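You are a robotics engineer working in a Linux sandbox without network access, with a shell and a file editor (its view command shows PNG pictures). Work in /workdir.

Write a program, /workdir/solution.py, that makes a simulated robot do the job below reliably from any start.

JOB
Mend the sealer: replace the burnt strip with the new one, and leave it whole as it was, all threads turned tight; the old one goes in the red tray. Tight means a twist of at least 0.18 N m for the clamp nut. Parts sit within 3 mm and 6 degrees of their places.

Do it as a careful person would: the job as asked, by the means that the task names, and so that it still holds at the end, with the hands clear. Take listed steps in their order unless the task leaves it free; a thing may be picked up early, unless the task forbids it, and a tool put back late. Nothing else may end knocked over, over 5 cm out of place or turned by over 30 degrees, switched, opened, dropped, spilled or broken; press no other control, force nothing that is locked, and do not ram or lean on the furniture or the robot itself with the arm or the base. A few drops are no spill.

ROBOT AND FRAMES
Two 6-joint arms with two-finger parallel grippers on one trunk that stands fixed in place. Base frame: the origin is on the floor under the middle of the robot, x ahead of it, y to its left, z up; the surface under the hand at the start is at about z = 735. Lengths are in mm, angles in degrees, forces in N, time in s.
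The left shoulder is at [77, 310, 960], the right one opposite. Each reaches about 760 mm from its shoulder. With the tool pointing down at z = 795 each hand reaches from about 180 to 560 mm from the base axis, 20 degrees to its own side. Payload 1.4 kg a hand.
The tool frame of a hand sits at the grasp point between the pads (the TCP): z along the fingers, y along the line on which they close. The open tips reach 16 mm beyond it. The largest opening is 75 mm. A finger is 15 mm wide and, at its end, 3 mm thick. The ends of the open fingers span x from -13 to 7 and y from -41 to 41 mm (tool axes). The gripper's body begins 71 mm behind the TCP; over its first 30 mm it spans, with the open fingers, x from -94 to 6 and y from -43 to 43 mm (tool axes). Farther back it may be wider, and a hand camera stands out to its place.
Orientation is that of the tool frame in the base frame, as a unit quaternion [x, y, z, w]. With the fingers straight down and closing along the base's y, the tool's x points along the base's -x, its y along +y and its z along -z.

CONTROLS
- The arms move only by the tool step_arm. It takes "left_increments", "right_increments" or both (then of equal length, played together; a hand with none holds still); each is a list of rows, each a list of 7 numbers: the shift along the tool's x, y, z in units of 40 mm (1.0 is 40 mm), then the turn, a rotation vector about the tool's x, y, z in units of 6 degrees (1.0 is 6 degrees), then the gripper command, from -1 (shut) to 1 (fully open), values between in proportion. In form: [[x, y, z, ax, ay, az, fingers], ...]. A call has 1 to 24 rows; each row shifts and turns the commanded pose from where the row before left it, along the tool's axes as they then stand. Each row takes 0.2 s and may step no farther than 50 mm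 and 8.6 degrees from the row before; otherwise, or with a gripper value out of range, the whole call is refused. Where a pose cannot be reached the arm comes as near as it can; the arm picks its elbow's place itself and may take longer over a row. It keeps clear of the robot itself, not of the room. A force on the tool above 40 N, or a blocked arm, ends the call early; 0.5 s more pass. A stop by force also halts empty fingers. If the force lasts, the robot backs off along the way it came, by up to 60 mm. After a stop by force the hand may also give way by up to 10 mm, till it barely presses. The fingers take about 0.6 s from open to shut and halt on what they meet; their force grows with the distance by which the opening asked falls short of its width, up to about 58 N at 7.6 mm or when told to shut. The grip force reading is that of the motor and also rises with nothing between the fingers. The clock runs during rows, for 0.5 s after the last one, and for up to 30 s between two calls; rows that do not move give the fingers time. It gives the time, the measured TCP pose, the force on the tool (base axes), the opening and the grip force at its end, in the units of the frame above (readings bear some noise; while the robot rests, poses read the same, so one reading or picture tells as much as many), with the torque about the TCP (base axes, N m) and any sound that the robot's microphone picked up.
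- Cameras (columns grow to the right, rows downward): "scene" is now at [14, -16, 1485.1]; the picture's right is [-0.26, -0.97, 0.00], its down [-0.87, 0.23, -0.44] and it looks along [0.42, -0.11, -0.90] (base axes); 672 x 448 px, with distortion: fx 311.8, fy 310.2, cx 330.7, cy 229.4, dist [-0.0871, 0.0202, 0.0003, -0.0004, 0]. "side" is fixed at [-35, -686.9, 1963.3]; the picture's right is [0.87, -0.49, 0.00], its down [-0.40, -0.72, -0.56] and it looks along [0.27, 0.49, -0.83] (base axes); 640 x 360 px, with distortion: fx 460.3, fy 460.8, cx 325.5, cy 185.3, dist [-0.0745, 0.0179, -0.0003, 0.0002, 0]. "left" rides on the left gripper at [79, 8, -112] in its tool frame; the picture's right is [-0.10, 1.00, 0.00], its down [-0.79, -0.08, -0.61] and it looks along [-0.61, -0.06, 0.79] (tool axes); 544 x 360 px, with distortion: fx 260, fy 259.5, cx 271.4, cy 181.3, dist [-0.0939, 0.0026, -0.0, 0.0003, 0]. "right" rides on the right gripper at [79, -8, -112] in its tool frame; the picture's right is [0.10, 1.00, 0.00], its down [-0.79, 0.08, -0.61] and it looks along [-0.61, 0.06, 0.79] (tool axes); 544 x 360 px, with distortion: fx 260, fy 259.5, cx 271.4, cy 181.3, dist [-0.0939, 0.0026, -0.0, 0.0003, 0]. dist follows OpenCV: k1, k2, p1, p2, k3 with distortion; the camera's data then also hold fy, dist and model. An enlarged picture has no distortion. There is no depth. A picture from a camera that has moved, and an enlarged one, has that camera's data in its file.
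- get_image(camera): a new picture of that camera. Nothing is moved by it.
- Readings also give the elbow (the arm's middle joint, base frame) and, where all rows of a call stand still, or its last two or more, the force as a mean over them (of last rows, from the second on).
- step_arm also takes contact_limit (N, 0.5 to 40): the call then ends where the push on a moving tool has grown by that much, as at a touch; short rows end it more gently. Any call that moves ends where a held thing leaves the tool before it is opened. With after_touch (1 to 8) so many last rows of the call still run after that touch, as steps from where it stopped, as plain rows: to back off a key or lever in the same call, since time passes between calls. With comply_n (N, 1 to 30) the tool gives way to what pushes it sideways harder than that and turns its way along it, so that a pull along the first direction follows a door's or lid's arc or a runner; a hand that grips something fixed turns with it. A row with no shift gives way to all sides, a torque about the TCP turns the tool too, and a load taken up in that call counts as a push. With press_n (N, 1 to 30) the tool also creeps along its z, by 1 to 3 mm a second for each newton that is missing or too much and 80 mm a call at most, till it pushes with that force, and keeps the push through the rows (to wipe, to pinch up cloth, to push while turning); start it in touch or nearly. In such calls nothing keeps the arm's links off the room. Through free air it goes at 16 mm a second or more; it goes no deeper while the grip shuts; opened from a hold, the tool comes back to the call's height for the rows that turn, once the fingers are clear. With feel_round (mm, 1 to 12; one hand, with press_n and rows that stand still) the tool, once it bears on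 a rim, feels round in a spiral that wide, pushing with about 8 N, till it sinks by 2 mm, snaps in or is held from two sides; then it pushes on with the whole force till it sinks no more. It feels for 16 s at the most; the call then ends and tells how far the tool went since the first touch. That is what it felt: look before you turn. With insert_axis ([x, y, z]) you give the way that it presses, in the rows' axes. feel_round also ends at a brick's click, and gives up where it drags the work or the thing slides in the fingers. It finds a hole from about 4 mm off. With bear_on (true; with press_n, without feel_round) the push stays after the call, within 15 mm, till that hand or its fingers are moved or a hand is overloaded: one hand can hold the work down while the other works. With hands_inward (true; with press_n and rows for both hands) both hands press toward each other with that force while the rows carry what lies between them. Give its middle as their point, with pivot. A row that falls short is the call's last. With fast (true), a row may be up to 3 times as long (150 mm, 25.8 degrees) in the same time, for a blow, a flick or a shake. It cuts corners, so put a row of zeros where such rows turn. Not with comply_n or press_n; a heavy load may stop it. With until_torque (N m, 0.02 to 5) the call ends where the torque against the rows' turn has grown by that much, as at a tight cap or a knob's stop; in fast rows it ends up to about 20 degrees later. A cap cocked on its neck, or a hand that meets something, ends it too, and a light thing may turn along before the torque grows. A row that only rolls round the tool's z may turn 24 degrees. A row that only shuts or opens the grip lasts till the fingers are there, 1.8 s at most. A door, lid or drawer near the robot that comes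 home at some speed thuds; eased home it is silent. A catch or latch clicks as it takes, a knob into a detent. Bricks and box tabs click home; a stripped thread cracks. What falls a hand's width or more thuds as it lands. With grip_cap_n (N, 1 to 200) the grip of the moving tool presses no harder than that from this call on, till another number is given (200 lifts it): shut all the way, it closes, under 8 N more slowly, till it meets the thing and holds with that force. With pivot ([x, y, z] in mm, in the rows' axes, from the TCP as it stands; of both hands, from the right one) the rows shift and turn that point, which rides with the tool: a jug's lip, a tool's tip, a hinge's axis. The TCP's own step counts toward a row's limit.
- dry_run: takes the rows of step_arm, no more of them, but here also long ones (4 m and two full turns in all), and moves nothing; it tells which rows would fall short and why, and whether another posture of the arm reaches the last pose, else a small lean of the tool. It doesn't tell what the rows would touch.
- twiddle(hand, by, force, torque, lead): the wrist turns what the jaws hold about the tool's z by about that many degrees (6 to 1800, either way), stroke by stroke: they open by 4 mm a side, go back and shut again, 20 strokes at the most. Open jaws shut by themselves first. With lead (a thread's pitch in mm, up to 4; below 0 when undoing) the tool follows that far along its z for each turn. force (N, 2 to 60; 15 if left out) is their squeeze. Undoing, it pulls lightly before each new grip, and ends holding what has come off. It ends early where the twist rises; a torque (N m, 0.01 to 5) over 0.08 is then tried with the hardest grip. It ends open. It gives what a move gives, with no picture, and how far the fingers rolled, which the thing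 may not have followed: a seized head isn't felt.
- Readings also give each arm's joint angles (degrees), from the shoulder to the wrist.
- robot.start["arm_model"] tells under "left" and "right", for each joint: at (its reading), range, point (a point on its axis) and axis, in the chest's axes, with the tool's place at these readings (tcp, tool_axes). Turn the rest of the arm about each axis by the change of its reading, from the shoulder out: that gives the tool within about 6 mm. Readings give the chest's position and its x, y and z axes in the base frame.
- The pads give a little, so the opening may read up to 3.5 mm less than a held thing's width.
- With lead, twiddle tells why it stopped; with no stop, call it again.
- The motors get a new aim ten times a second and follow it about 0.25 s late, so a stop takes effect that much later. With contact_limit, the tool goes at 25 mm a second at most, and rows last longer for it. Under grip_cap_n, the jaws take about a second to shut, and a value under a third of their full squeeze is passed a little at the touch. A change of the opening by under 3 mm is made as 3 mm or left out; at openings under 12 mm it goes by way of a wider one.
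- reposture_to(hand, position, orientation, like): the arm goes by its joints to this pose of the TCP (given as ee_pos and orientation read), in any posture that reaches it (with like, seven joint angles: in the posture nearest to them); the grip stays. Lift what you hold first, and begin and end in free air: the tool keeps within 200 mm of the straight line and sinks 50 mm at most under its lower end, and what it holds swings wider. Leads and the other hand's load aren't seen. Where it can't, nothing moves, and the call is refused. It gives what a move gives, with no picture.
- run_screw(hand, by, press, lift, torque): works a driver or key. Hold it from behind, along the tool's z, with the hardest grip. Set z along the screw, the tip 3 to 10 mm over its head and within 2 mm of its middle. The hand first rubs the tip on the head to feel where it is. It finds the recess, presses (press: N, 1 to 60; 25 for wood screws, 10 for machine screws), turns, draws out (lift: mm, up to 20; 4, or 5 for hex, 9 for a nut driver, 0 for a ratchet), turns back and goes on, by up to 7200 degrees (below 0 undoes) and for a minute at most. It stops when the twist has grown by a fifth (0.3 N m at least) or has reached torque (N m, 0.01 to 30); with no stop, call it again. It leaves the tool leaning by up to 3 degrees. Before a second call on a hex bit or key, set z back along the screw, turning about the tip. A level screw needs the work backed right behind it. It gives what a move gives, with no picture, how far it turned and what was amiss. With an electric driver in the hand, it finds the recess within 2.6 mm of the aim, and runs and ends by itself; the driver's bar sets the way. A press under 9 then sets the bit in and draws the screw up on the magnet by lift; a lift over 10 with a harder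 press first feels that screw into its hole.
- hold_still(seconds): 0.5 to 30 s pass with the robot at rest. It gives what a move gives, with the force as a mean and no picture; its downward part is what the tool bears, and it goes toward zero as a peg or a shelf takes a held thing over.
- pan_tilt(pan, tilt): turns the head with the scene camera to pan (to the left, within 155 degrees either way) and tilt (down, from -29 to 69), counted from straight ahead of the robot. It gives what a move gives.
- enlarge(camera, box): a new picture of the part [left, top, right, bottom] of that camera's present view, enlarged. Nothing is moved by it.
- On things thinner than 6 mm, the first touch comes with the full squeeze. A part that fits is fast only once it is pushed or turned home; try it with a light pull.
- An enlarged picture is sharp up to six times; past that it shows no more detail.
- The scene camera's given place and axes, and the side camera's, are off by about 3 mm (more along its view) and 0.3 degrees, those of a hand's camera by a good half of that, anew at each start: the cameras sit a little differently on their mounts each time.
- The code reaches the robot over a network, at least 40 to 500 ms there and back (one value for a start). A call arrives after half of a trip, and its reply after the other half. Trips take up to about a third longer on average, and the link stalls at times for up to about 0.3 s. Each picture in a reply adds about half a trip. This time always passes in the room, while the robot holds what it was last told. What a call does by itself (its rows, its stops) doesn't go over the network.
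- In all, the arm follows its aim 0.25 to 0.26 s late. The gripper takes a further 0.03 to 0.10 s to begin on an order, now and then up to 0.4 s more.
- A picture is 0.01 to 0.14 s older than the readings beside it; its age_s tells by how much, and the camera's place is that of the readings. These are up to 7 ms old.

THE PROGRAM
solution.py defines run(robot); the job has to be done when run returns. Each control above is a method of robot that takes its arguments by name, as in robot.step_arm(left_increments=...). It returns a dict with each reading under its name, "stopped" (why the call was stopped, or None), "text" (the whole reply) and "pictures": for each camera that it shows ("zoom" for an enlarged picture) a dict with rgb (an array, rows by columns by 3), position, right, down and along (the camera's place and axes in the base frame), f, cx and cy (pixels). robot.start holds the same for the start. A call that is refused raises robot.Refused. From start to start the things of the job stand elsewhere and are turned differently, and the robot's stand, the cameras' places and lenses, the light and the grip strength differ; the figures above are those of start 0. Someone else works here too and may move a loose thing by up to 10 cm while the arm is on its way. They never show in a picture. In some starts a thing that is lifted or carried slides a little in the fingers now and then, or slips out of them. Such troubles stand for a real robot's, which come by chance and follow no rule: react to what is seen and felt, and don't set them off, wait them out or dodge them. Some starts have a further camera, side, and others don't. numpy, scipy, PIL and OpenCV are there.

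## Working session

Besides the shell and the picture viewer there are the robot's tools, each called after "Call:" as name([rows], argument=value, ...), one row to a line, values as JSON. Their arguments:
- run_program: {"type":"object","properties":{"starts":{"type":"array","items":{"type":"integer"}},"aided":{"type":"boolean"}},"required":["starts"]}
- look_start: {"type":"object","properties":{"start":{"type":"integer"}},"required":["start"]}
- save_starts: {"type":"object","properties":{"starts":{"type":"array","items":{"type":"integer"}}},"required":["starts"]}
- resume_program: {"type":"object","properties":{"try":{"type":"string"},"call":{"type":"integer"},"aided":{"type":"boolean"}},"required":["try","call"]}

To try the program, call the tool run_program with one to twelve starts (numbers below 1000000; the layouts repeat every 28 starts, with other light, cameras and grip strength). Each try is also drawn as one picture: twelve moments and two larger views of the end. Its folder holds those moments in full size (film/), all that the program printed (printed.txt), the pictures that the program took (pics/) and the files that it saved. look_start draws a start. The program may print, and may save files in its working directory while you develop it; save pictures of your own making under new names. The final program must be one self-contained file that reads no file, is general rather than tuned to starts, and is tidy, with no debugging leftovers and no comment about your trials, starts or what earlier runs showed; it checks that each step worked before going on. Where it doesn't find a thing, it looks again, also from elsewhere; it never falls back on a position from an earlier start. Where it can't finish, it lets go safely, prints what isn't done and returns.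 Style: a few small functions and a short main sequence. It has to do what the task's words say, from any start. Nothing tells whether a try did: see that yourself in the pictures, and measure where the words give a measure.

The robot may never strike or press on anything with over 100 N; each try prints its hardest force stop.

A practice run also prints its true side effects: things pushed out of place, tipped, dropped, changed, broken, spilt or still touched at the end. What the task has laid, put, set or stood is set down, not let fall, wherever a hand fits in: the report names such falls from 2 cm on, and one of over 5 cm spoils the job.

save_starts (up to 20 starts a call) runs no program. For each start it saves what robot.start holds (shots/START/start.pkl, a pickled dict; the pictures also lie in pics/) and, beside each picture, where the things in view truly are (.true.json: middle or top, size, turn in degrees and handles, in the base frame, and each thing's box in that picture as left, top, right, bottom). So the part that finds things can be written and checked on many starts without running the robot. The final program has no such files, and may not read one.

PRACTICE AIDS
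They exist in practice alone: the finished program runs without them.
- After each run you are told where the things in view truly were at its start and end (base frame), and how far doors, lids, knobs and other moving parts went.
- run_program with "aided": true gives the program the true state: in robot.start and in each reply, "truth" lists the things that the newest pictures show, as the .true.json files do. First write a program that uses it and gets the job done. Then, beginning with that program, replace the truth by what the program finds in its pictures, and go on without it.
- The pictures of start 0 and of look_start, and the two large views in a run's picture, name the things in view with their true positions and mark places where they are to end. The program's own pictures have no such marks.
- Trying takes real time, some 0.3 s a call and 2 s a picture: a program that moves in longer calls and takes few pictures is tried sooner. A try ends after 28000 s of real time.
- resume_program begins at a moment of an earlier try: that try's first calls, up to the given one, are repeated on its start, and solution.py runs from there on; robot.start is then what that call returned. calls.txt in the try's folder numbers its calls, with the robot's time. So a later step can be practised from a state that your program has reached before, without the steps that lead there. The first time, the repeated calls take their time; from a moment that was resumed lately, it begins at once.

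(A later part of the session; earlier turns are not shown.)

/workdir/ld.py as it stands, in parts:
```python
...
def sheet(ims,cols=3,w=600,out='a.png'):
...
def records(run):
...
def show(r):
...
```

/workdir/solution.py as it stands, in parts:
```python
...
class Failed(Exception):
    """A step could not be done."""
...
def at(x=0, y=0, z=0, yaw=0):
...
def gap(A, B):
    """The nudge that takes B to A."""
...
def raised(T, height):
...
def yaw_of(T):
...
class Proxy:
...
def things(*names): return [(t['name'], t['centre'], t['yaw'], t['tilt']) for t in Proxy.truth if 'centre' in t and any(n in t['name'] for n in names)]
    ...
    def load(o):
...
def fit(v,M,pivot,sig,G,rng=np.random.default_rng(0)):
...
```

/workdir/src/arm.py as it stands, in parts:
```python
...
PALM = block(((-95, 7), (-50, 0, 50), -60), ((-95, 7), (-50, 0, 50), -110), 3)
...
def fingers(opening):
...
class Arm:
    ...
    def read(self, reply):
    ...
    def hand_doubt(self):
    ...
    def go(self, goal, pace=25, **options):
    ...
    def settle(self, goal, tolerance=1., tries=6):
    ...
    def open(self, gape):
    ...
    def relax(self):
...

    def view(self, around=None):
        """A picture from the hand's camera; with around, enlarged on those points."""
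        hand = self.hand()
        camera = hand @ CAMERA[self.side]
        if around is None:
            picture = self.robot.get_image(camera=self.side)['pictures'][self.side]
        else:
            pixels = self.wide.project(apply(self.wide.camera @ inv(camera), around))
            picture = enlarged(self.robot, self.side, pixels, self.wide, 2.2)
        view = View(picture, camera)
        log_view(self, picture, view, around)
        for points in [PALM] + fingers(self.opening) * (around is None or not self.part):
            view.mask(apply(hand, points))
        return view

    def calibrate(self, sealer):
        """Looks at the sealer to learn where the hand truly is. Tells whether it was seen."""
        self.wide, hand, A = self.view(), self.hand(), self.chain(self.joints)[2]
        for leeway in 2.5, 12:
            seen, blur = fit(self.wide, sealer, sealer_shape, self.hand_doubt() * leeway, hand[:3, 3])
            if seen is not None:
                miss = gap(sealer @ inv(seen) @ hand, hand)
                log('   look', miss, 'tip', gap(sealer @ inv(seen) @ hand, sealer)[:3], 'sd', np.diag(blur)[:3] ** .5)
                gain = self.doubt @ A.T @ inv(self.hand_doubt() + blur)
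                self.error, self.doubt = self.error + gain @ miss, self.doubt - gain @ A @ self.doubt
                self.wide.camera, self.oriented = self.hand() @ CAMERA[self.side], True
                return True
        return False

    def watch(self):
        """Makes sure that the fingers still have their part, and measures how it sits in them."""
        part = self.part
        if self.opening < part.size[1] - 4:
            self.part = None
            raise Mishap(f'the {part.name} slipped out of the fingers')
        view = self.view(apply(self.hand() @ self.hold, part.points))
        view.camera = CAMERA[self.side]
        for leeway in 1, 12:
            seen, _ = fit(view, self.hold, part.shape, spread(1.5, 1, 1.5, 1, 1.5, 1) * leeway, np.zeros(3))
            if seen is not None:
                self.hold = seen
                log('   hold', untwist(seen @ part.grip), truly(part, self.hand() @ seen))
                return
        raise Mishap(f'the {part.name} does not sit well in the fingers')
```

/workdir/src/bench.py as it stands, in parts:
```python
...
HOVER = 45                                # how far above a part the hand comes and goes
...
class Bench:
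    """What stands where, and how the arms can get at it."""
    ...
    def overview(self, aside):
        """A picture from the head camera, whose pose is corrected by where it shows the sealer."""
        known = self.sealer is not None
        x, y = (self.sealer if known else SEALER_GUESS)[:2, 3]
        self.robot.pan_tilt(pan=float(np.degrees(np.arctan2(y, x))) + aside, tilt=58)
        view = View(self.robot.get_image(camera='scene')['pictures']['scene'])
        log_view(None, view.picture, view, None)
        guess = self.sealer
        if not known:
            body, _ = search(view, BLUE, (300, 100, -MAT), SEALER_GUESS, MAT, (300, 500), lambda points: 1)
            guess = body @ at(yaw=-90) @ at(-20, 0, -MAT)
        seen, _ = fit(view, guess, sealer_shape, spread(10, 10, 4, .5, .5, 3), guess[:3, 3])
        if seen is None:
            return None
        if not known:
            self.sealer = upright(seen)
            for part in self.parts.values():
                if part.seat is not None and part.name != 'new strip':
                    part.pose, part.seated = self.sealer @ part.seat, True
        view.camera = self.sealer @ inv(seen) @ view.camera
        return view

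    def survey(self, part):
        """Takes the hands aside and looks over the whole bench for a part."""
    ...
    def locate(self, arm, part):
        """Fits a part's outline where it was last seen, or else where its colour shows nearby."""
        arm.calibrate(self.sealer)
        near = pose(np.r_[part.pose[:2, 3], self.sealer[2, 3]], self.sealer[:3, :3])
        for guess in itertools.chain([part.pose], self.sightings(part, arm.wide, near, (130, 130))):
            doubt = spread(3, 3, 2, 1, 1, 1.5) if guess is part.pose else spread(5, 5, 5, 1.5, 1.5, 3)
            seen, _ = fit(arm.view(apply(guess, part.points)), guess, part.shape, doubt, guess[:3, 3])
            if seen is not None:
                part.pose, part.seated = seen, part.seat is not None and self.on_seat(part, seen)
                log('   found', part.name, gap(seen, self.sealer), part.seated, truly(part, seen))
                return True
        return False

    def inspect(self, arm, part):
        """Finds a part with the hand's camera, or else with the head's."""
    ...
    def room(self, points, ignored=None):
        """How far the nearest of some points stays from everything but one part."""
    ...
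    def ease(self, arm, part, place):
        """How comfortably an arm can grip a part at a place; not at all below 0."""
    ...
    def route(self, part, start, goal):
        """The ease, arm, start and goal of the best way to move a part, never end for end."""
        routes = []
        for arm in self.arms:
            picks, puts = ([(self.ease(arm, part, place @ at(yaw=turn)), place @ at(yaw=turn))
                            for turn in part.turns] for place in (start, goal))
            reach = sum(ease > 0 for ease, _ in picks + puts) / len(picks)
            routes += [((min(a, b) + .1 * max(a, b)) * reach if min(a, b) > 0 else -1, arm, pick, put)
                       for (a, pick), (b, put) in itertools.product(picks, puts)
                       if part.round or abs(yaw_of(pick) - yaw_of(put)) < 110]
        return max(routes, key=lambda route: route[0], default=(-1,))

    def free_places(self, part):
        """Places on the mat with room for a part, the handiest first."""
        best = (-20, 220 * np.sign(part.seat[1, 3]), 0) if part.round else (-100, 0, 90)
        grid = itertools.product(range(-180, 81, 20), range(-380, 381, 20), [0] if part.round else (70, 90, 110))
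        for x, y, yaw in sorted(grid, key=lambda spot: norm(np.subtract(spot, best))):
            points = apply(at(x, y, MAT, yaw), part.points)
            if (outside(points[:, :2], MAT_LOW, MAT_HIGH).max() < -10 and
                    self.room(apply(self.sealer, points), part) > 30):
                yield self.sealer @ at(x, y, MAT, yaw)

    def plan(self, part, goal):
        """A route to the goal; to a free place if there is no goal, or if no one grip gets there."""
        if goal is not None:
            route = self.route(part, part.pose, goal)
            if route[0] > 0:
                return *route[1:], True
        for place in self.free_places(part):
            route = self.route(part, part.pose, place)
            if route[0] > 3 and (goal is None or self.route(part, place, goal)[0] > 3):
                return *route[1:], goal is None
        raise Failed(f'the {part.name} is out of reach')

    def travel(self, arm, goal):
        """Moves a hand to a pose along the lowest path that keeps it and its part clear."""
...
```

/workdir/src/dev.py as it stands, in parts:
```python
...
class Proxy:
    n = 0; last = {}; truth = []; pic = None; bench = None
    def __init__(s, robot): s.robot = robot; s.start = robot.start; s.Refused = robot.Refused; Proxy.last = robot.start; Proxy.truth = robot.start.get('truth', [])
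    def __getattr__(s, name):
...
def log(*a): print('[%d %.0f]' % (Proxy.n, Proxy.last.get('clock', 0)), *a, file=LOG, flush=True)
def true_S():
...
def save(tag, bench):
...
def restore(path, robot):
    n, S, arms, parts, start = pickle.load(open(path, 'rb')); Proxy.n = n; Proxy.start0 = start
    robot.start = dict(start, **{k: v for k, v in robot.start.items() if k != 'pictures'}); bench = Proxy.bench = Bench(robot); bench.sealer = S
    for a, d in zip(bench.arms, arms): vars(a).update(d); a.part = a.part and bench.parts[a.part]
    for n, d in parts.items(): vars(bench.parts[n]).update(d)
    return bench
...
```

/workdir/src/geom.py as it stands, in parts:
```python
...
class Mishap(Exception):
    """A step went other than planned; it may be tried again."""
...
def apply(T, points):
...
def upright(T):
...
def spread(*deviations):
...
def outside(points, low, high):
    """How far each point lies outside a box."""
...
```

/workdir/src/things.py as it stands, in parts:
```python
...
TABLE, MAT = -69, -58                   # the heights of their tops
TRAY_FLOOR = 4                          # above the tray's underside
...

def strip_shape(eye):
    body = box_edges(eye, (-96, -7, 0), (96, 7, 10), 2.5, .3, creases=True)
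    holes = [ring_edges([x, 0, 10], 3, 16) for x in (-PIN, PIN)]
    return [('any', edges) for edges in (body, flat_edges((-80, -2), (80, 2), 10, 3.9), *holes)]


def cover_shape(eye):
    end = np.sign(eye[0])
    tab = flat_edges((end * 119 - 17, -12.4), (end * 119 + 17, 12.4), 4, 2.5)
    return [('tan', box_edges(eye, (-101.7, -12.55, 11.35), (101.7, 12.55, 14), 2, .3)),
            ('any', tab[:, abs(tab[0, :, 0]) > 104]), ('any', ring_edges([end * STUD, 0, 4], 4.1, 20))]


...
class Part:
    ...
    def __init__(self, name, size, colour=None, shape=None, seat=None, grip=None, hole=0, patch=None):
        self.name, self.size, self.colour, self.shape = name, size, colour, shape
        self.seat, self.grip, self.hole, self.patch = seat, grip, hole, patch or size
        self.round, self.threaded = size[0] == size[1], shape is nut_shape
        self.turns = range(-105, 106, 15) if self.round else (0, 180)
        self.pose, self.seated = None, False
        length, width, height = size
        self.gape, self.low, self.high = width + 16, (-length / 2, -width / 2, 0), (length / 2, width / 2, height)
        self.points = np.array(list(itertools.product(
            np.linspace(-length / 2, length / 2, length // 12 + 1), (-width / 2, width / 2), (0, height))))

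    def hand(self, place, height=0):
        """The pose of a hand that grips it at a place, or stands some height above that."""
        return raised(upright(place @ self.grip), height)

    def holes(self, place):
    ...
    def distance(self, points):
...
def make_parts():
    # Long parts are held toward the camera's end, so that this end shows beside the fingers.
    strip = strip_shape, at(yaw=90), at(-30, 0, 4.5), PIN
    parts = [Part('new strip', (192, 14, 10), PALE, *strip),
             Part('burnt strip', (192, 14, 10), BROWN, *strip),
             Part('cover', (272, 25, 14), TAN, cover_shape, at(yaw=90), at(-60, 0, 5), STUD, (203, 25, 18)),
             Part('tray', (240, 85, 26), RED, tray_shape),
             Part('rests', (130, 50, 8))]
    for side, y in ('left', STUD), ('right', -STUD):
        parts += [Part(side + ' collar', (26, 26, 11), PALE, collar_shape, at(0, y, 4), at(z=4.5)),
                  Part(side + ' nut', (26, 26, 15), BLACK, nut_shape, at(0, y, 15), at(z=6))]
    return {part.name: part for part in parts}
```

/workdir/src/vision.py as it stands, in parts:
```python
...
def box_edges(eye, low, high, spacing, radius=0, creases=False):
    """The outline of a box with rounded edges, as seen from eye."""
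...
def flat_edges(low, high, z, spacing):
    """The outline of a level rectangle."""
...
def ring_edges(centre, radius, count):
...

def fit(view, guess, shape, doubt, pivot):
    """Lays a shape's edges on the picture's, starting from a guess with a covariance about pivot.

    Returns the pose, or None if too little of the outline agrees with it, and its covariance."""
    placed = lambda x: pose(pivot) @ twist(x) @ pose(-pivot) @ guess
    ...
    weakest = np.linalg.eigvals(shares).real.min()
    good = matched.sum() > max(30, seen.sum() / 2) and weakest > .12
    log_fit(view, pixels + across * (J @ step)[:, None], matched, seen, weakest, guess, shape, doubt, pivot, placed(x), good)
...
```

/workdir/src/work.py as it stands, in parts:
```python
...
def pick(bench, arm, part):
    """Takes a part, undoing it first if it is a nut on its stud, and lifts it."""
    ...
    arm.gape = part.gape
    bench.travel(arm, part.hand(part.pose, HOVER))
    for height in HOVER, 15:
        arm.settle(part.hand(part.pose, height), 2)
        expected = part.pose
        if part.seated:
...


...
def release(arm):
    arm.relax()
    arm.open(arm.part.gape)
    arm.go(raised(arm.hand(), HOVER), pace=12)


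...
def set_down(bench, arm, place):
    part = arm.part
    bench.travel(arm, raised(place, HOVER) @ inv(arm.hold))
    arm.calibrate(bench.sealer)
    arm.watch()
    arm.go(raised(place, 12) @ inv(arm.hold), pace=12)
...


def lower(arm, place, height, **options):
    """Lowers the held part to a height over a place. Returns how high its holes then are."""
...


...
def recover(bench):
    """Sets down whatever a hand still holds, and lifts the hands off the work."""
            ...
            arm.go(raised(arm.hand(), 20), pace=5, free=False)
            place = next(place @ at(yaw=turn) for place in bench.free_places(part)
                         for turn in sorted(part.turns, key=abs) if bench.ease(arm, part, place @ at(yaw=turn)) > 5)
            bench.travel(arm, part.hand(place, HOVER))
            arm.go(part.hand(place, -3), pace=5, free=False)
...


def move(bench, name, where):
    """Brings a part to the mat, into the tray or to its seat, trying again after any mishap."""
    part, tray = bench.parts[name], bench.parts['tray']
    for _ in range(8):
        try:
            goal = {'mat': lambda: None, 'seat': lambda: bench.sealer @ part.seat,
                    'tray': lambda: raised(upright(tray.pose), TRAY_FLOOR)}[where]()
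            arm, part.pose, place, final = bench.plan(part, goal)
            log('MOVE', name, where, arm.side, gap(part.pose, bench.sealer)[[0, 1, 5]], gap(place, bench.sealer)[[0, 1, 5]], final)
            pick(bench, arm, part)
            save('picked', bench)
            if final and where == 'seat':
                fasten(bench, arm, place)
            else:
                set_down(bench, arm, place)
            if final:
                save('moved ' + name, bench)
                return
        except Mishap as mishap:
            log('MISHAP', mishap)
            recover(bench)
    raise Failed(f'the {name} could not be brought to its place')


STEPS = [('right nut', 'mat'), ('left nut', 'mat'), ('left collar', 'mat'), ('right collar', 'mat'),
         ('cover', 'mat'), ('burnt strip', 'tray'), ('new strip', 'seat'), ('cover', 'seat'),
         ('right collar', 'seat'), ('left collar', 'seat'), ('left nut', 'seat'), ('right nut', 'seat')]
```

```bash
cd /workdir && python3 - <<'EOF'
s=open('src/bench.py').read()
a=s.index('        best = (-20, 220');b=s.index('    def plan(')
s=s[:a]+'''        best = (0, 200 * np.sign(part.seat[1, 3]), 0) if part.round else (-100, 0, 90)
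        yaws = [0] if part.round else range(50, 131, 10)
        grid = itertools.product(range(-180, 81, 20), range(-380, 381, 20), yaws)
        for x, y, yaw in sorted(grid, key=lambda spot: norm(np.subtract(spot, best) * [1, 1, 5])):
            points = apply(at(x, y, MAT, yaw), part.points)
            if (outside(points[:, :2], MAT_LOW, MAT_HIGH).max() < 0 and
                    self.room(apply(self.sealer, points), part) > 28):
                yield self.sealer @ at(x, y, MAT, yaw)

'''+s[b:]
open('src/bench.py','w').write(s)
EOF
export OMP_NUM_THREADS=1; python3 t13.py | sed 's/| c:[LR] [-0-9>]* e[0-9/]* | rc.*//'
```

```text
0 [445.0, -50.0] 2 s rn:R 0>0 @0,-200 e16/16 [-80 100] | ln:L 0>0 @0,200 e15/16 [-105 70] | lc:L -90>0 @-60,200 e14/16 | rc:R 90>0 @-60,-200 e14/16 | c:R 90>90 @-100,0 e14/14 | bs:L -90>0 e13/17 | ns:R 90>90 e6/14 
1 [395.0, 50.0] 2 s rn:R 0>0 @0,-200 e15/16 [-70 105] | ln:L 0>0 @0,200 e16/16 [-102 77] | lc:L -90>0 @-60,200 e14/16 | rc:R 90>0 @-60,-200 e14/16 | c:L -90>-90 @-100,0 e14/14 | bs:L -90>0 e14/17 | ns:R 90>90 e15/13 
2 [495.0, -50.0] 2 s rn:R 0>0 @0,-200 e16/16 [-80 100] | ln:L 0>0 @0,200 e15/16 [-105 55] | lc:L -90>0 @-60,200 e14/16 | rc:R 90>0 @-60,-200 e14/16 | c:R 90>90 @-100,0 e14/14 | bs:R 90>90 @-160,0 e14/14 | bs:L -90>0 e13/17 | ns:R 90>90 e9/14 
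3 [445.0, 0.0] 2 s rn:R 0>0 @0,-200 e15/16 [-77 102] | ln:L 0>0 @0,200 e15/16 [-102 77] | lc:L -90>0 @-60,200 e14/16 | rc:R 90>0 @-60,-200 e14/16 | c:L -90>-90 @-100,0 e14/14 | bs:L -90>0 e13/17 | ns:R 90>90 e15/13 
4 [445.0, -150.0] 5 s rn:R 0>0 @0,-200 e17/17 [-87 92] | ln:L 0>0 @0,200 e14/15 [-105 30] | lc:L -90>0 @-60,200 e13/15 | rc:R 90>0 @-60,-200 e15/17 | c:R 90>90 @-100,0 e15/15 | bs:R 90>90 @-160,0 e15/15 | bs:L -90>0 e12/16 | ns:R -90>-100 @40,-280 e16/16 | ns:R 80>90 e10/15 
6 [495.0, -100.0] 5 s rn:R 0>0 @0,-200 e16/17 [-85 95] | ln:L 0>0 @0,200 e15/15 [-100 35] | lc:L -90>0 @-60,200 e13/15 | rc:R 90>0 @-60,-200 e15/17 | c:R 90>90 @-100,0 e14/14 | bs:R 90>90 @-160,0 e14/14 | bs:L -90>0 e13/16 | ns:R -90>-100 @40,-280 e16/16 | ns:R 80>90 e16/14 
7 [395.0, -150.0] 5 s rn:R 0>0 @0,-200 e17/17 [-87 92] | ln:L 0>0 @0,200 e14/15 [-105 50] | lc:L -90>0 @-60,200 e13/15 | rc:R 90>0 @-60,-200 e15/17 | c:R 90>90 @-100,0 e15/15 | bs:L -90>0 e11/16 | ns:R -90>-100 @40,-280 e16/16 | ns:R 80>90 e6/15 
8 [495.0, 0.0] 2 s rn:R 0>0 @0,-200 e15/16 [-70 105] | ln:L 0>0 @0,200 e15/16 [-105 70] | lc:L -90>0 @-60,200 e14/16 | rc:R 90>0 @-60,-200 e14/16 | c:L -90>-90 @-100,0 e14/14 | bs:L -90>0 e13/17 | ns:R 90>90 e15/13 
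```

```bash
cd /workdir && python3 - <<'EOF'
def sub(path, old, new):
    s=open(path).read(); assert s.count(old)==1,(path,old,s.count(old)); open(path,'w').write(s.replace(old,new))
sub('src/things.py',"        self.turns = range(-105, 106, 15) if self.round else (0, 180)\n","")
sub('src/things.py','''    def hand(self, place''','''    def turned(self, place):
        """The same place under each yaw at which the part looks alike."""
        if self.round:
            return [at(*place[:3, 3], yaw) for yaw in sorted(range(-105, 106, 15), key=abs)]
        return [place, place @ at(yaw=180)]

    def hand(self, place''')
sub('src/bench.py','''            picks, puts = ([(self.ease(arm, part, place @ at(yaw=turn)), place @ at(yaw=turn))
                            for turn in part.turns] for place in (start, goal))
''','''            picks, puts = ([(self.ease(arm, part, place), place) for place in part.turned(end)]
                           for end in (start, goal))
''')
sub('src/work.py','''            place = next(place @ at(yaw=turn) for place in bench.free_places(part)
                         for turn in sorted(part.turns, key=abs) if bench.ease(arm, part, place @ at(yaw=turn)) > 5)
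''','''            place = next(place for spot in bench.free_places(part) for place in part.turned(spot)
                         if bench.ease(arm, part, place) > 3 and abs(yaw_of(place) - yaw_of(arm.hand())) < 110)
''')
sub('src/arm.py',"def view(self, around=None):","def view(self, around=None, masked=True):")
sub('src/arm.py',"fingers(self.opening) * (around is None or not self.part)","fingers(self.opening) * masked")
sub('src/arm.py',"self.view(apply(self.hand() @ self.hold, part.points))","self.view(apply(self.hand() @ self.hold, part.points), masked=False)")
sub('src/work.py','''def lower(arm''','''def discard(bench, arm, place):
    """Lays the held part in the tray, wherever that is by now."""
    part, tray = arm.part, bench.parts['tray']
    inside = inv(upright(tray.pose)) @ place
    for _ in range(3):
        bench.travel(arm, raised(place, 2 * HOVER) @ inv(arm.hold))
        bench.inspect(arm, tray)
        aimed, place = place, upright(tray.pose) @ inside
        if norm(gap(place, aimed)) < 15:
            break
    set_down(bench, arm, place)
    if tray.distance(apply(part.pose, part.points)).min() < 0:
        raise Mishap(f'the {part.name} is not in the tray')


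def lower(arm''')
s=open('src/work.py').read()
a=s.index('def move(');b=s.index('STEPS =')
s=s[:a]+'''def move(bench, name, where):
    """Brings a part to the mat, into the tray or to its seat, trying again after any mishap."""
    part, tray = bench.parts[name], bench.parts['tray']
    for _ in range(8):
        goal, finish = {'mat': (None, set_down), 'seat': (bench.sealer @ part.seat, fasten),
                        'tray': (raised(upright(tray.pose), TRAY_FLOOR), discard)}[where]
        try:
            arm, part.pose, place, final = bench.plan(part, goal)
            log('MOVE', name, where, arm.side, gap(part.pose, bench.sealer)[[0, 1, 5]], gap(place, bench.sealer)[[0, 1, 5]], final)
            pick(bench, arm, part)
            save('picked', bench)
            (finish if final else set_down)(bench, arm, place)
            if final:
                save('moved ' + name, bench)
                return
        except Mishap as mishap:
            log('MISHAP', mishap)
            recover(bench)
    raise Failed(f'the {name} could not be brought to its place')


def take_stock(bench):
    strip = bench.parts['new strip']
    bench.survey(strip)
    bench.parts['rests'].pose, strip.pose = strip.pose, raised(strip.pose, 8)
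    bench.survey(bench.parts['tray'])


'''+s[b:]
open('src/work.py','w').write(s)
s=open('src/dev.py').read()
s=s.replace("Proxy.last = robot.start;","Proxy.last = robot.start; Proxy.start0 = {k: {c: dict(p, rgb=None) for c, p in v.items()} if k == 'pictures' else v for k, v in robot.start.items()};")
s=s.replace("    robot.start = dict(start, **{k: v for k, v in robot.start.items() if k != 'pictures'});","    robot.start = dict(start, **robot.start); robot.start['pictures'] = {c: dict(p, rgb=np.zeros((360, 544, 3), np.uint8)) for c, p in start['pictures'].items()};")
open('src/dev.py','w').write(s)
EOF
cat > build.py <<'EOF'
import sys
src=''.join(open(f'/workdir/src/{f}.py').read() for f in('geom','dev','vision','things','arm','bench','work'))
main=sys.stdin.read()
open('/workdir/solution.py','w').write(src+'\n'+main);compile(src+'\n'+main,'s','exec');print('built',(src+main).count('\n'))
EOF
python3 build.py <<'EOF'
def run(robot):
    robot.start=dict(pickle.load(open('/workdir/shots/0/start.pkl','rb')),**{k:v for k,v in robot.start.items() if k!='pictures'})
    robot=Proxy(robot);Proxy.n=314;bench=Proxy.bench=Bench(robot);P=bench.parts
    try:
        take_stock(bench);S=bench.sealer;log(gap(S,true_S()))
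        for n,(x,y) in {'cover':(334,-50),'left collar':(394,148),'left nut':(331,150),'right collar':(416,-279),'right nut':(427,-349)}.items():
            P[n].pose=S@at(x-445,y+50,MAT,90*(n=='cover'));P[n].seated=False
        save('start',bench)
        for name,where in STEPS[5:11]: move(bench,name,where)
    except Exception:
        import traceback;log(traceback.format_exc())
EOF
```

```text
built 1107
```

Call:
resume_program(try="015_start0", call=314, aided=true)

```text
start 0: the program ran to its end; ended at 787 s after 216 calls; force stops 0; side effects: none; picture: runs/017_start0/film.png
truly, at the start (base frame, mm): new strip middle [310.0, -320.0, 759.0], turned -90.0 degrees; strip cover middle [445.0, -50.0, 811.0], turned -90.0 degrees; clamp collar middle [445.0, 70.0, 813.0], turned -90.0 degrees; clamp collar middle [445.0, -170.0, 813.0], turned -90.0 degrees; clamp nut middle [445.0, 70.0, 826.0], turned -90.0 degrees; clamp nut middle [445.0, -170.0, 826.0], turned -90.0 degrees; red tray top [415.0, 280.0, 750.0], turned -90.0 degrees; scrap tray middle [415.0, 280.0, 759.0], turned -90.0 degrees
truly, at the end (base frame, mm): new strip middle [310.0, -320.0, 759.0], turned -90.0 degrees; strip cover middle [334.0, -50.0, 753.0], turned -90.0 degrees; clamp collar middle [394.0, 148.0, 751.0], turned -4.0 degrees; clamp collar middle [416.0, -279.0, 751.0], turned -89.0 degrees; clamp nut middle [331.0, 150.0, 753.0], turned -109.0 degrees; clamp nut middle [427.0, -349.0, 753.0], turned -14.0 degrees; burnt strip middle [288.0, -31.0, 751.0], turned -90.0 degrees; red tray top [415.0, 280.0, 750.0], turned -90.0 degrees; green work board middle [395.0, -50.0, 744.0], turned -90.0 degrees; bag sealer middle [462.0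, -50.0, 810.0], turned -90.0 degrees; scrap tray middle [415.0, 280.0, 759.0], turned -90.0 degrees; sealer leaflet middle [673.0, -29.0, 868.0], turned -90.0 degrees
```

```bash
cd /workdir && cut -c1-230 runs/017_start0/log.txt | head -120
```

```text
[319 508]    search new strip [(array([-131.01, -274.48,   90.  ]), 0.89), (array([  68.54, -147.75,  158.  ]), 0.27)]
[319 508]    surveyed new strip [-131.01 -274.48  -58.      0.      0.     90.  ] ERR [ 3. -4. -8.] yaw 0.0 TRUE [-135. -270.  -50.] yaw -90.0 tilt 0
[322 511]    search tray [(array([-33.19, 329.88,  -0.  ]), 0.87), (array([ 66.06, -17.76,  80.  ]), 0.08)]
[322 511]    surveyed tray [-33.19 329.88 -58.     0.     0.     0.  ] ERR [-2.  0.  0.] yaw -90.0 TRUE [-30. 330. -58.] yaw -90.0 tilt 0
[322 511] [1.65 8.66 0.91 0.   0.   0.21]
[322 511] CHECKPOINT start call 322
[322 511] MOVE burnt strip tray left [  0.   0. -90.] [-33.19 329.88   0.  ] True
[324 516]    look [-1.13  4.83  4.58 -0.6  -2.33  0.02] tip [-42.57 103.32 125.47] sd [0.66 0.47 0.45]
[326 520]    settle 1 [-0.31 -0.69 -1.36  0.06  0.17 -0.04]
[327 520]    look [-0.45  2.77 -6.42  0.52  0.18  0.49] tip [-0.25 33.46 44.45] sd [0.18 0.33 0.24]
[328 522]    settle 1 [-0.85 -0.74 -0.63 -0.25 -0.14 -0.2 ]
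[329 522]    look [ 0.16  0.82  0.41  0.08 -0.04  0.17] tip [ 0.9  31.56 20.53] sd [0.15 0.27 0.16]
[333 526]    settle 4 [-0.85  0.39  0.11  0.2   0.34  0.14]
[334 527]    squeeze 13.2
[336 530]    hold [ 1.78 -0.03 -0.61 -0.59 -0.18  0.23] ERR [-0.28 -2.12 -0.01] yaw -0.0 TRUE [-3.  3. 34.] yaw -90.0 tilt 1
[336 530] CHECKPOINT picked call 336
[338 535]    look [-0.24 -1.85  2.19 -0.29  0.16 -0.08] tip [-68.01 326.37  40.18] sd [0.8  0.47 0.54]
[339 535]    FIT tray_shape BAD 68 71 0.06
[339 535]    search tray [(array([-45.19, 329.84,  -0.  ]), 0.47), (array([-162.72,  199.41,   -0.  ]), 0.0)]
[340 535]    FIT tray_shape BAD 66 69 0.02
[344 540]    search tray [(array([-33.19, 329.88,  -0.  ]), 0.87), (array([ 67.96,  12.25, 106.  ]), 0.08)]
[344 540]    surveyed tray [-33.19 329.88 -58.     0.     0.     0.  ] ERR [-2.  0.  0.] yaw -90.0 TRUE [-30. 330. -58.] yaw -90.0 tilt 0
[344 540] MISHAP the tray was not where it had been
[350 554] MOVE burnt strip tray left [-160.     -0.58  -90.  ] [-33.19 329.88   0.  ] True
[352 555]    settle 1 [ 0.36 -1.79  0.29 -0.48 -0.01 -0.09]
[353 555]    look [-0.24  2.91 -3.41  0.58  0.33 -0.05] tip [-160.71   34.12  -12.2 ] sd [0.34 1.29 0.4 ]
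[354 555]    found burnt strip [-159.54    1.44  -57.97   -0.46    0.06  -89.8 ] False ERR [ 0.49 -3.96  0.03] yaw 0.2 TRUE [-160.    6.  -58.] yaw -90.0 tilt 0
[355 557]    settle 1 [ 1.1  -0.55  1.05 -0.05 -0.1   0.24]
[356 557]    look [-0.31  1.26  0.18  0.06 -0.2  -0.01] tip [-161.13   33.27  -39.47] sd [0.25 1.23 0.35]
[357 557]    found burnt strip [-159.44    2.19  -57.97   -0.08   -0.17  -89.82] False ERR [ 0.56 -3.22  0.03] yaw 0.2 TRUE [-160.    6.  -58.] yaw -90.0 tilt 0
[361 561]    settle 4 [ 0.86  0.4  -0.21  0.15  0.02  0.07]
[362 563]    squeeze 13.2
[364 566]    hold [-0.88  0.07 -0.3   0.01  0.06  0.01] ERR [ 0.67 -4.02  1.23] yaw 0.1 TRUE [-160.    6.  -17.] yaw -90.0 tilt 1
[364 566] CHECKPOINT picked call 364
[366 570]    look [-0.03 -1.68  2.52 -0.26  0.01 -0.24] tip [-63.95 325.14  41.34] sd [0.79 0.48 0.52]
[367 570]    FIT tray_shape BAD 66 70 0.06
[367 570]    search tray [(array([-45.19, 329.84,  -0.  ]), 0.46), (array([-162.72,  199.41,   -0.  ]), 0.0)]
[368 570]    FIT tray_shape BAD 66 69 0.02
[372 575]    search tray [(array([-33.19, 329.88,  -0.  ]), 0.87), (array([ 67.95,  14.25, 106.  ]), 0.08)]
[372 575]    surveyed tray [-33.19 329.88 -58.     0.     0.     0.  ] ERR [-2.  0.  0.] yaw -90.0 TRUE [-30. 330. -58.] yaw -90.0 tilt 0
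[372 575] MISHAP the tray was not where it had been
[378 589] MOVE burnt strip tray left [-160.     -0.58  -90.  ] [-33.19 329.88   0.  ] True
[379 590]    settle 0 [-1.07  0.87 -1.74 -0.11  0.24 -0.08]
[380 590]    look [-0.13  1.5  -2.36  0.3   0.1   0.14] tip [-159.17   30.05   -9.11] sd [0.33 1.2  0.39]
[381 590]    FIT strip_shape BAD 251 285 0.06
[381 590]    search burnt strip [(array([-155.98,   -4.56,   90.  ]), 0.6), (array([-289.53, -131.05,   -0.  ]), 0.0)]
[382 590]    found burnt strip [-155.72   -4.4   -59.16    0.71    1.52  -89.77] False ERR [  0.31 -10.97  -1.16] yaw 0.2 TRUE [-156.    7.  -58.] yaw -90.0 tilt 0
[383 592]    settle 1 [-0.12  0.3  -1.29 -0.15  0.03  0.11]
[384 592]    look [-0.24  0.54  0.36  0.   -0.29  0.05] tip [-156.03   25.72  -37.27] sd [0.26 1.12 0.32]
[385 592]    found burnt strip [-155.74   -3.53  -58.79    0.35    1.63  -89.83] False ERR [  0.32 -10.08  -0.79] yaw 0.2 TRUE [-156.    7.  -58.] yaw -90.0 tilt 0
[386 594]    settle 1 [ 0.23  0.42 -0.24 -0.15  0.18  0.02]
[387 595]    squeeze 13.2
[389 598]    hold [-0.52 -0.02 -0.29 -0.25  1.14  0.08] ERR [  0.23 -10.82   0.27] yaw -0.1 TRUE [-158.    8.  -17.] yaw -90.0 tilt 1
[389 598] CHECKPOINT picked call 389
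[391 603]    look [-0.64 -0.68  1.59 -0.21  0.19  0.04] tip [-62.9  327.05  39.55] sd [0.78 0.47 0.51]
[392 603]    FIT tray_shape BAD 68 71 0.06
[392 603]    search tray [(array([-45.19, 329.84,  -0.  ]), 0.45), (array([-162.72,  199.41,   -0.  ]), 0.0)]
[393 603]    FIT tray_shape BAD 67 70 0.02
[397 608]    search tray [(array([-33.19, 329.88,  -0.  ]), 0.86), (array([ 67.95,  14.25, 106.  ]), 0.08)]
[397 608]    surveyed tray [-33.19 329.88 -58.     0.     0.     0.  ] ERR [-2.  0.  0.] yaw -90.0 TRUE [-30. 330. -58.] yaw -90.0 tilt 0
[397 608] MISHAP the tray was not where it had been
[403 622] MOVE burnt strip tray left [-160.     -0.58  -90.  ] [-33.19 329.88   0.  ] True
[404 622]    settle 0 [-0.77  1.08 -0.9   0.3   0.41  0.02]
[405 622]    look [-0.34  1.43 -1.95  0.32  0.05  0.07] tip [-159.68   29.77   -9.56] sd [0.33 1.16 0.38]
[406 622]    found burnt strip [-155.9    -3.53  -60.05    1.64    2.05  -89.97] False ERR [  1.11 -15.17  -2.05] yaw 0.0 TRUE [-157.   12.  -58.] yaw -90.0 tilt 0
[408 625]    settle 2 [ 0.71  0.2   1.1  -0.09 -0.28  0.01]
[409 625]    look [ 0.6   0.12  0.64 -0.01 -0.35  0.01] tip [-156.1    26.18  -39.78] sd [0.25 1.06 0.31]
[410 625]    found burnt strip [-156.15   -2.53  -59.45    1.17    2.2   -90.1 ] False ERR [  0.9  -14.15  -1.45] yaw -0.1 TRUE [-157.   12.  -58.] yaw -90.0 tilt 0
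[412 628]    settle 2 [ 0.25  0.64 -0.66  0.1  -0.03 -0.07]
[413 629]    squeeze 13.2
[415 632]    hold [-1.06  0.   -0.51 -0.16  1.48  0.05] ERR [  0.5 -15.5   0.1] yaw -0.1 TRUE [-157.   13.  -16.] yaw -90.0 tilt 1
[415 632] CHECKPOINT picked call 415
[417 636]    look [ 0.23 -0.19  2.36  0.01  0.02  0.14] tip [-64.96 327.89  39.41] sd [0.79 0.48 0.53]
[418 636]    FIT tray_shape BAD 69 73 0.05
[418 636]    search tray [(array([-45.19, 329.84,  -0.  ]), 0.44), (array([-162.72,  199.41,   -0.  ]), 0.0)]
[419 636]    FIT tray_shape BAD 67 71 0.02
[423 641]    search tray [(array([-33.19, 329.88,  -0.  ]), 0.86), (array([ 67.96,  12.25, 106.  ]), 0.08)]
[423 641]    surveyed tray [-33.19 329.88 -58.     0.     0.     0.  ] ERR [-2.  0.  0.] yaw -90.0 TRUE [-30. 330. -58.] yaw -90.0 tilt 0
[423 641] MISHAP the tray was not where it had been
[429 655] MOVE burnt strip tray left [-160.     -0.58  -90.  ] [-33.19 329.88   0.  ] True
[431 657]    settle 1 [ 1.2  -1.42  0.97 -0.08  0.12  0.26]
[432 657]    look [-0.48  0.14 -1.8   0.09  0.06  0.04] tip [-161.79   30.99  -11.28] sd [0.33 1.15 0.4 ]
[433 657]    found burnt strip [-161.11    1.79  -60.4     2.14    1.76  -90.43] False ERR [  0.88 -14.84  -2.41] yaw -0.4 TRUE [-162.   17.  -58.] yaw -90.0 tilt 0
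[434 659]    settle 1 [ 0.02  0.21 -0.9  -0.19 -0.31  0.2 ]
[435 659]    look [-0.05 -0.01  0.07 -0.   -0.22  0.02] tip [-161.08   31.35  -38.63] sd [0.27 1.1  0.35]
[436 659]    found burnt strip [-161.11    2.31  -59.36    1.46    1.93  -90.46] False ERR [  0.92 -14.29  -1.37] yaw -0.5 TRUE [-162.   17.  -58.] yaw -90.0 tilt 0
[437 660]    settle 1 [ 0.77 -0.44 -0.48 -0.19 -0.2   0.1 ]
[438 662]    squeeze 13.2
[440 664]    hold [ 0.13  0.08  0.02  0.02  1.35 -0.11] ERR [  0.82 -15.01   0.42] yaw -0.6 TRUE [-163.   18.  -17.] yaw -90.0 tilt 0
[440 664] CHECKPOINT picked call 440
[442 669]    look [-0.33 -0.13  1.9  -0.02  0.12  0.  ] tip [-64.42 327.76  40.2 ] sd [0.76 0.47 0.51]
[443 669]    FIT tray_shape BAD 69 72 0.06
[443 669]    search tray [(array([-45.19, 329.84,  -0.  ]), 0.44), (array([-162.72,  199.41,   -0.  ]), 0.0)]
[444 669]    FIT tray_shape BAD 67 71 0.02
[448 674]    search tray [(array([-33.19, 329.88,  -0.  ]), 0.86), (array([ 67.95,  14.25, 106.  ]), 0.08)]
[448 674]    surveyed tray [-33.19 329.88 -58.     0.     0.     0.  ] ERR [-2.  0.  0.] yaw -90.0 TRUE [-30. 330. -58.] yaw -90.0 tilt 0
[448 674] MISHAP the tray was not where it had been
[454 688] MOVE burnt strip tray left [-160.     -0.58  -90.  ] [-33.19 329.88   0.  ] True
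[455 689]    settle 0 [-0.8  -0.13 -0.04 -0.05  0.08  0.05]
[456 689]    look [ 0.31  0.53 -1.92  0.13  0.03  0.14] tip [-159.     30.08  -10.38] sd [0.33 1.18 0.38]
[457 689]    found burnt strip [-156.97   -1.09  -60.09    1.63    2.36  -89.87] False ERR [  0.07 -14.74  -2.09] yaw 0.1 TRUE [-157.   14.  -58.] yaw -90.0 tilt 0
[458 691]    settle 1 [ 0.56  0.16 -1.17 -0.09  0.01  0.23]
[459 691]    look [ 0.08 -0.17  0.35 -0.01 -0.26  0.07] tip [-157.57   28.35  -37.74] sd [0.26 1.07 0.32]
[460 691]    found burnt strip [-156.98   -0.6   -59.37    1.      2.32  -89.93] False ERR [  0.09 -14.22  -1.37] yaw 0.0 TRUE [-157.   14.  -58.] yaw -90.0 tilt 0
[461 692]    settle 1 [ 0.12 -0.06 -0.34 -0.17  0.23  0.04]
[462 694]    squeeze 13.2
[464 696]    FIT strip_shape good 291 368 0.17
[464 696]    hold [-0.61 -0.02 -0.19 -0.23  1.99  0.14] ERR [  1.46 -14.38  -0.16] yaw -0.0 TRUE [-160.   15.  -17.] yaw -90.0 tilt 1
[464 696] CHECKPOINT picked call 464
[466 701]    look [-0.84 -1.97  1.89 -0.03  0.2  -0.18] tip [-64.32 325.45  43.05] sd [0.77 0.48 0.51]
[467 701]    FIT tray_shape BAD 68 73 0.05
[467 701]    search tray [(array([-21.19, 329.93,  -0.  ]), 0.44), (array([-162.72,  199.41,   -0.  ]), 0.0)]
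[468 701]    FIT tray_shape BAD 67 74 0.02
[472 706]    search tray [(array([-33.19, 329.88,  -0.  ]), 0.87), (array([ 67.95,  14.25, 106.  ]), 0.08)]
[472 706]    surveyed tray [-33.19 329.88 -58.     0.     0.     0.  ] ERR [-2.  0.  0.] yaw -90.0 TRUE [-30. 330. -58.] yaw -90.0 tilt 0
[472 706] MISHAP the tray was not where it had been
[478 720] MOVE burnt strip tray left [-160.     -0.58  -90.  ] [-33.19 329.88   0.  ] True
[479 721]    settle 0 [-1.42  0.07 -1.34 -0.32  0.14 -0.01]
[480 721]    look [-0.94  1.17 -2.32  0.26  0.06  0.24] tip [-159.63   30.52   -9.49] sd [0.33 1.14 0.38]
[481 721]    found burnt strip [-158.08   -0.31  -59.98    1.65    2.22  -89.76] False ERR [  0.95 -14.96  -1.99] yaw 0.2 TRUE [-159.   15.  -58.] yaw -90.0 tilt 0
```

```bash
cd /workdir && cat > v.py <<'EOF'
exec(open('/workdir/ld.py').read())
R=records(sys.argv[1]);want=[int(a) for a in sys.argv[3:]]
sheet([show(r) for r in R if r['n'] in want],int(sys.argv[2]),1800//int(sys.argv[2]) if int(sys.argv[2])>2 else 800)
EOF
python3 v.py 017_start0 3 336 338 339 353 354 357 364 382 406
```

```text
(no output)
```

View /workdir/tmp/a.png

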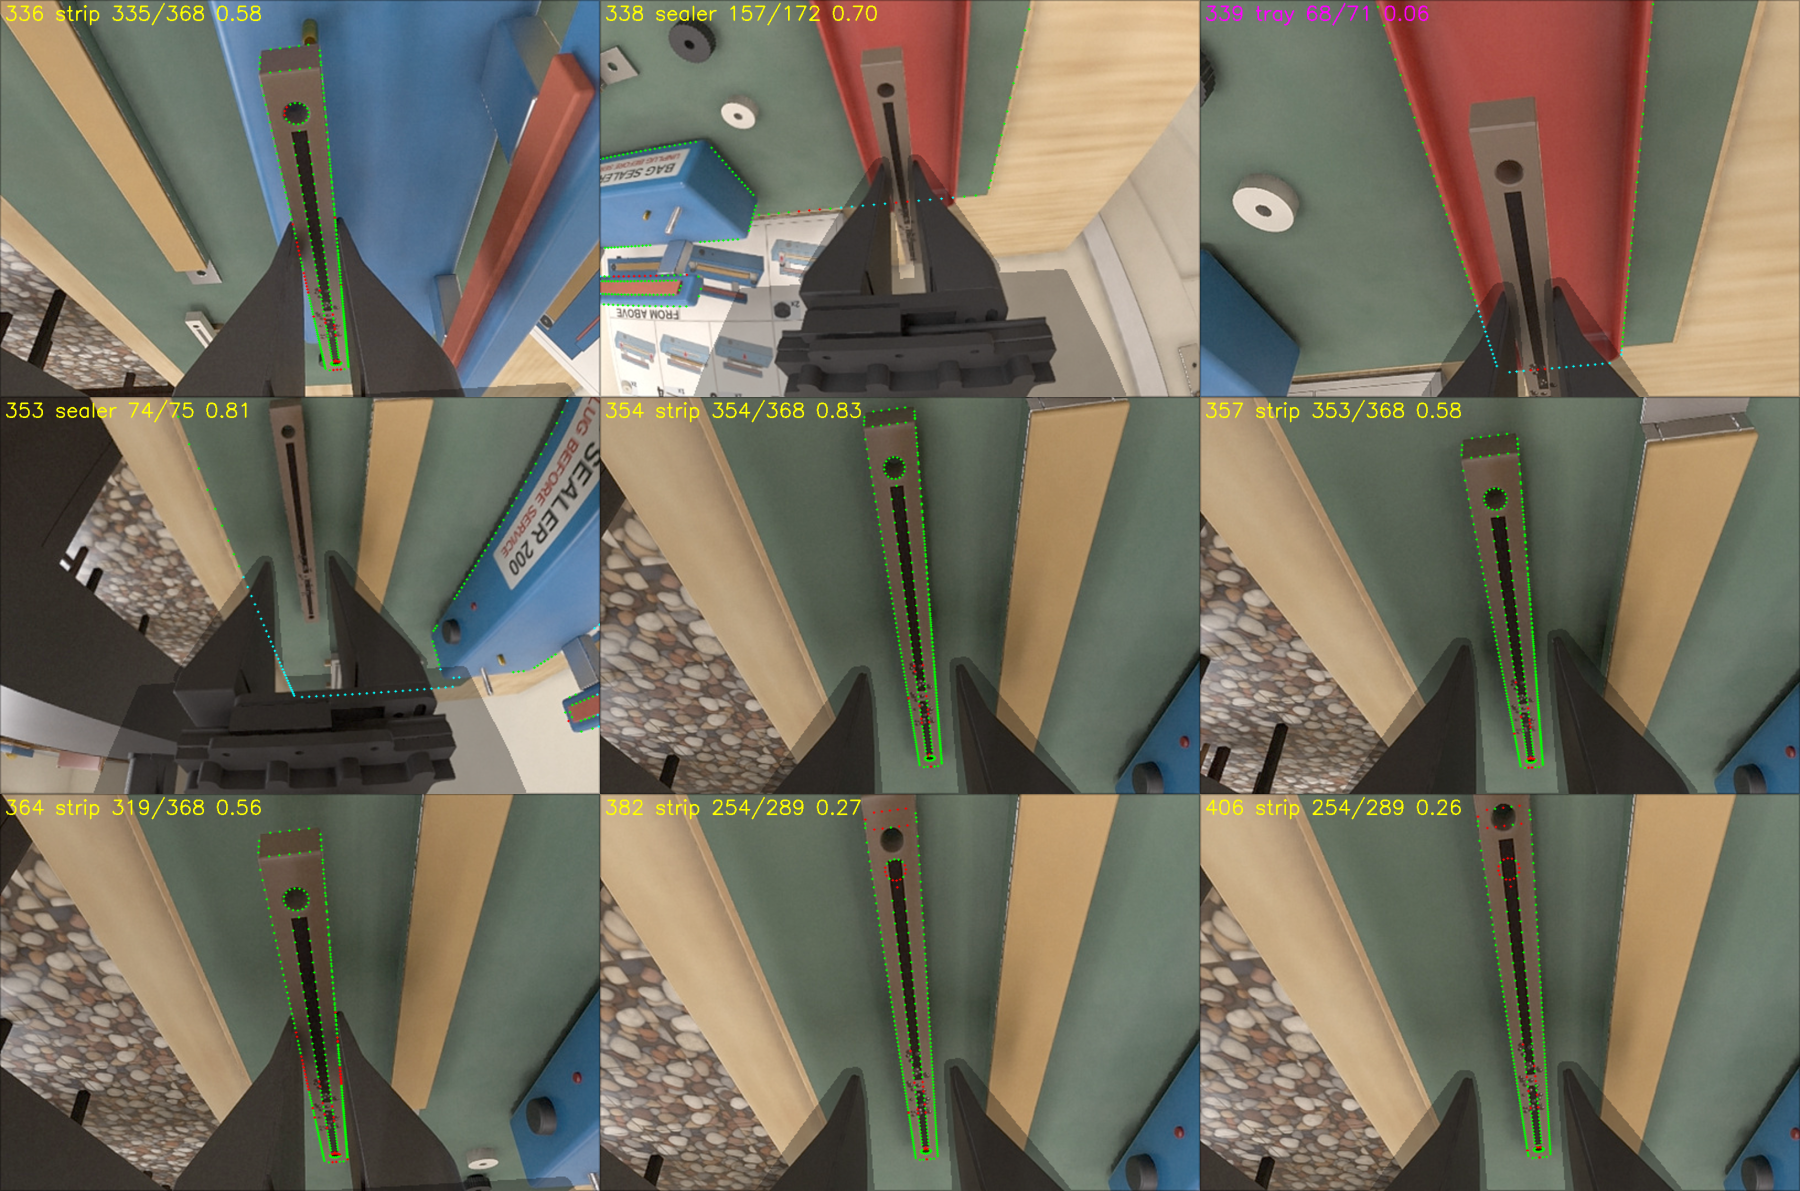

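```bash
cd /workdir
cat > ed.py <<'EOF'
def sub(path, old, new, n=1):
    path='/workdir/src/'+path+'.py';s=open(path).read(); assert s.count(old)==n,(path,old,s.count(old)); open(path,'w').write(s.replace(old,new))
def between(path, a, b, new):
    path='/workdir/src/'+path+'.py';s=open(path).read();i=s.index(a);j=s.index(b,i+1) if b else len(s);open(path,'w').write(s[:i]+new+s[j:])
EOF
python3 - <<'EOF'
from ed import *
sub('vision','def fit(view, guess, shape, doubt, pivot):','def fit(view, guess, shape, doubt, pivot, least=.3):')
sub('vision','weakest > .12','weakest > least')
sub('vision','''    Returns the pose, or None if too little of the outline agrees with it, and its covariance."""''','''    Returns the pose and its covariance. The pose is None unless most of the outline agrees with
    it, and at least a given share of the evidence for each single direction."""''')
sub('arm','self.hand_doubt() * leeway, hand[:3, 3])','self.hand_doubt() * leeway, hand[:3, 3], .1)')
sub('bench','spread(10, 10, 4, .5, .5, 3), guess[:3, 3])','spread(10, 10, 4, .5, .5, 3), guess[:3, 3], .1)')
sub('arm','''        for points in [PALM] + fingers(self.opening) * masked:
''','''        near = fingers(self.opening) + ([apply(self.hold, self.part.points)] if self.part else [])
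        for points in [PALM] + near * masked:
''')
between('things','def strip_shape','def cover_shape','''def strip_shape(eye):
    end = np.sign(eye[0])
    body = box_edges(eye, (-96, -7, 0), (96, 7, 10), 2.5, .3, creases=True)
    stripe = flat_edges((-80, -2), (80, 2), 10, 3.9)
    return [('any', edges[:, edges[0, :, 0] * end > -79])
            for edges in (body, stripe, ring_edges([end * PIN, 0, 10], 3, 20))]


''')
sub('things','at(-60, 0, 5)','at(-70, 0, 5)')
sub('things','''    def hand(self, place, height=0):
        """The pose of a hand that grips it at a place, or stands some height above that."""
        return raised(upright(place @ self.grip), height)
''','''    def hand(self, place, height=0, back=0):
        """The pose of a hand that grips it at a place, or that stands above and back from there."""
        return upright(place @ self.grip) @ at(-back, 0, height)
''')
sub('work','''    bench.travel(arm, part.hand(part.pose, HOVER))
    for height in HOVER, 15:
        arm.settle(part.hand(part.pose, height), 2)
''','''    stations = [(HOVER, 0 if part.round else 25), (15, 0)]
    bench.travel(arm, part.hand(part.pose, *stations[0]))
    for station in stations:
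        arm.settle(part.hand(part.pose, *station), 2)
''')
sub('work','''    arm.go(raised(arm.hand(), HOVER), pace=12)
''','''    arm.go(raised(arm.hand(), 30), pace=12)
    arm.go(arm.hand() @ at(-15 * (not part.round), 0, HOVER - 30), pace=12)
''')
sub('work','''    arm.relax()
    arm.open(arm.part.gape)
''','''    part = arm.part
    arm.relax()
    arm.open(part.gape)
''')
sub('work',"raised(place, 2 * HOVER) @ inv(arm.hold))","place @ at(-60, 0, 60) @ inv(arm.hold))")
sub('bench','''            seen, _ = fit(arm.view(apply(guess, part.points)), guess, part.shape, doubt, guess[:3, 3])
            if seen is not None:
''','''            seen, blur = fit(arm.view(apply(guess, part.points)), guess, part.shape, doubt, guess[:3, 3])
            if seen is not None and np.diag(blur)[:2].max() < 4:
''')
EOF
python3 build.py <<'EOF'
def run(robot):
    robot=Proxy(robot);bench=restore('/workdir/runs/017_start0/ck_322.pkl',robot)
    P=make_parts()
    try:
        for name,where in STEPS[5:11]: move(bench,name,where)
    except Exception:
        import traceback;log(traceback.format_exc())
EOF
```

```text
built 1110
```

Call:
resume_program(try="017_start0", call=322, aided=true)

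```text
start 0: the program ran to its end; ended at 1288 s after 636 calls; force stops 0; side effects: none; picture: runs/018_start0/film.png
truly, at the start (base frame, mm): new strip middle [310.0, -320.0, 759.0], turned -90.0 degrees; strip cover middle [445.0, -50.0, 811.0], turned -90.0 degrees; clamp collar middle [445.0, 70.0, 813.0], turned -90.0 degrees; clamp collar middle [445.0, -170.0, 813.0], turned -90.0 degrees; clamp nut middle [445.0, 70.0, 826.0], turned -90.0 degrees; clamp nut middle [445.0, -170.0, 826.0], turned -90.0 degrees; red tray top [415.0, 280.0, 750.0], turned -90.0 degrees; scrap tray middle [415.0, 280.0, 759.0], turned -90.0 degrees
truly, at the end (base frame, mm): new strip middle [446.0, -49.0, 809.0], turned -90.0 degrees; strip cover middle [446.0, -49.0, 811.0], turned -90.0 degrees; clamp collar middle [445.0, 70.0, 813.0], turned -100.0 degrees; clamp collar middle [445.0, -170.0, 813.0], turned -7.0 degrees; clamp nut middle [445.0, 70.0, 826.0], turned -131.0 degrees; clamp nut middle [427.0, -349.0, 753.0], turned -14.0 degrees; burnt strip middle [416.0, 279.0, 755.0], turned 0.0 degrees; red tray top [415.0, 280.0, 750.0], turned -90.0 degrees; bag sealer middle [462.0, -50.0, 810.0], turned -90.0 degrees; green work board middle [395.0, -50.0, 744.0], turned -90.0 degrees; scrap tray middle [415.0, 280.0, 759.0], turned -90.0 degrees; sealer leaflet middle [673.0, -29.0, 868.0], turned -90.0 degrees
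```

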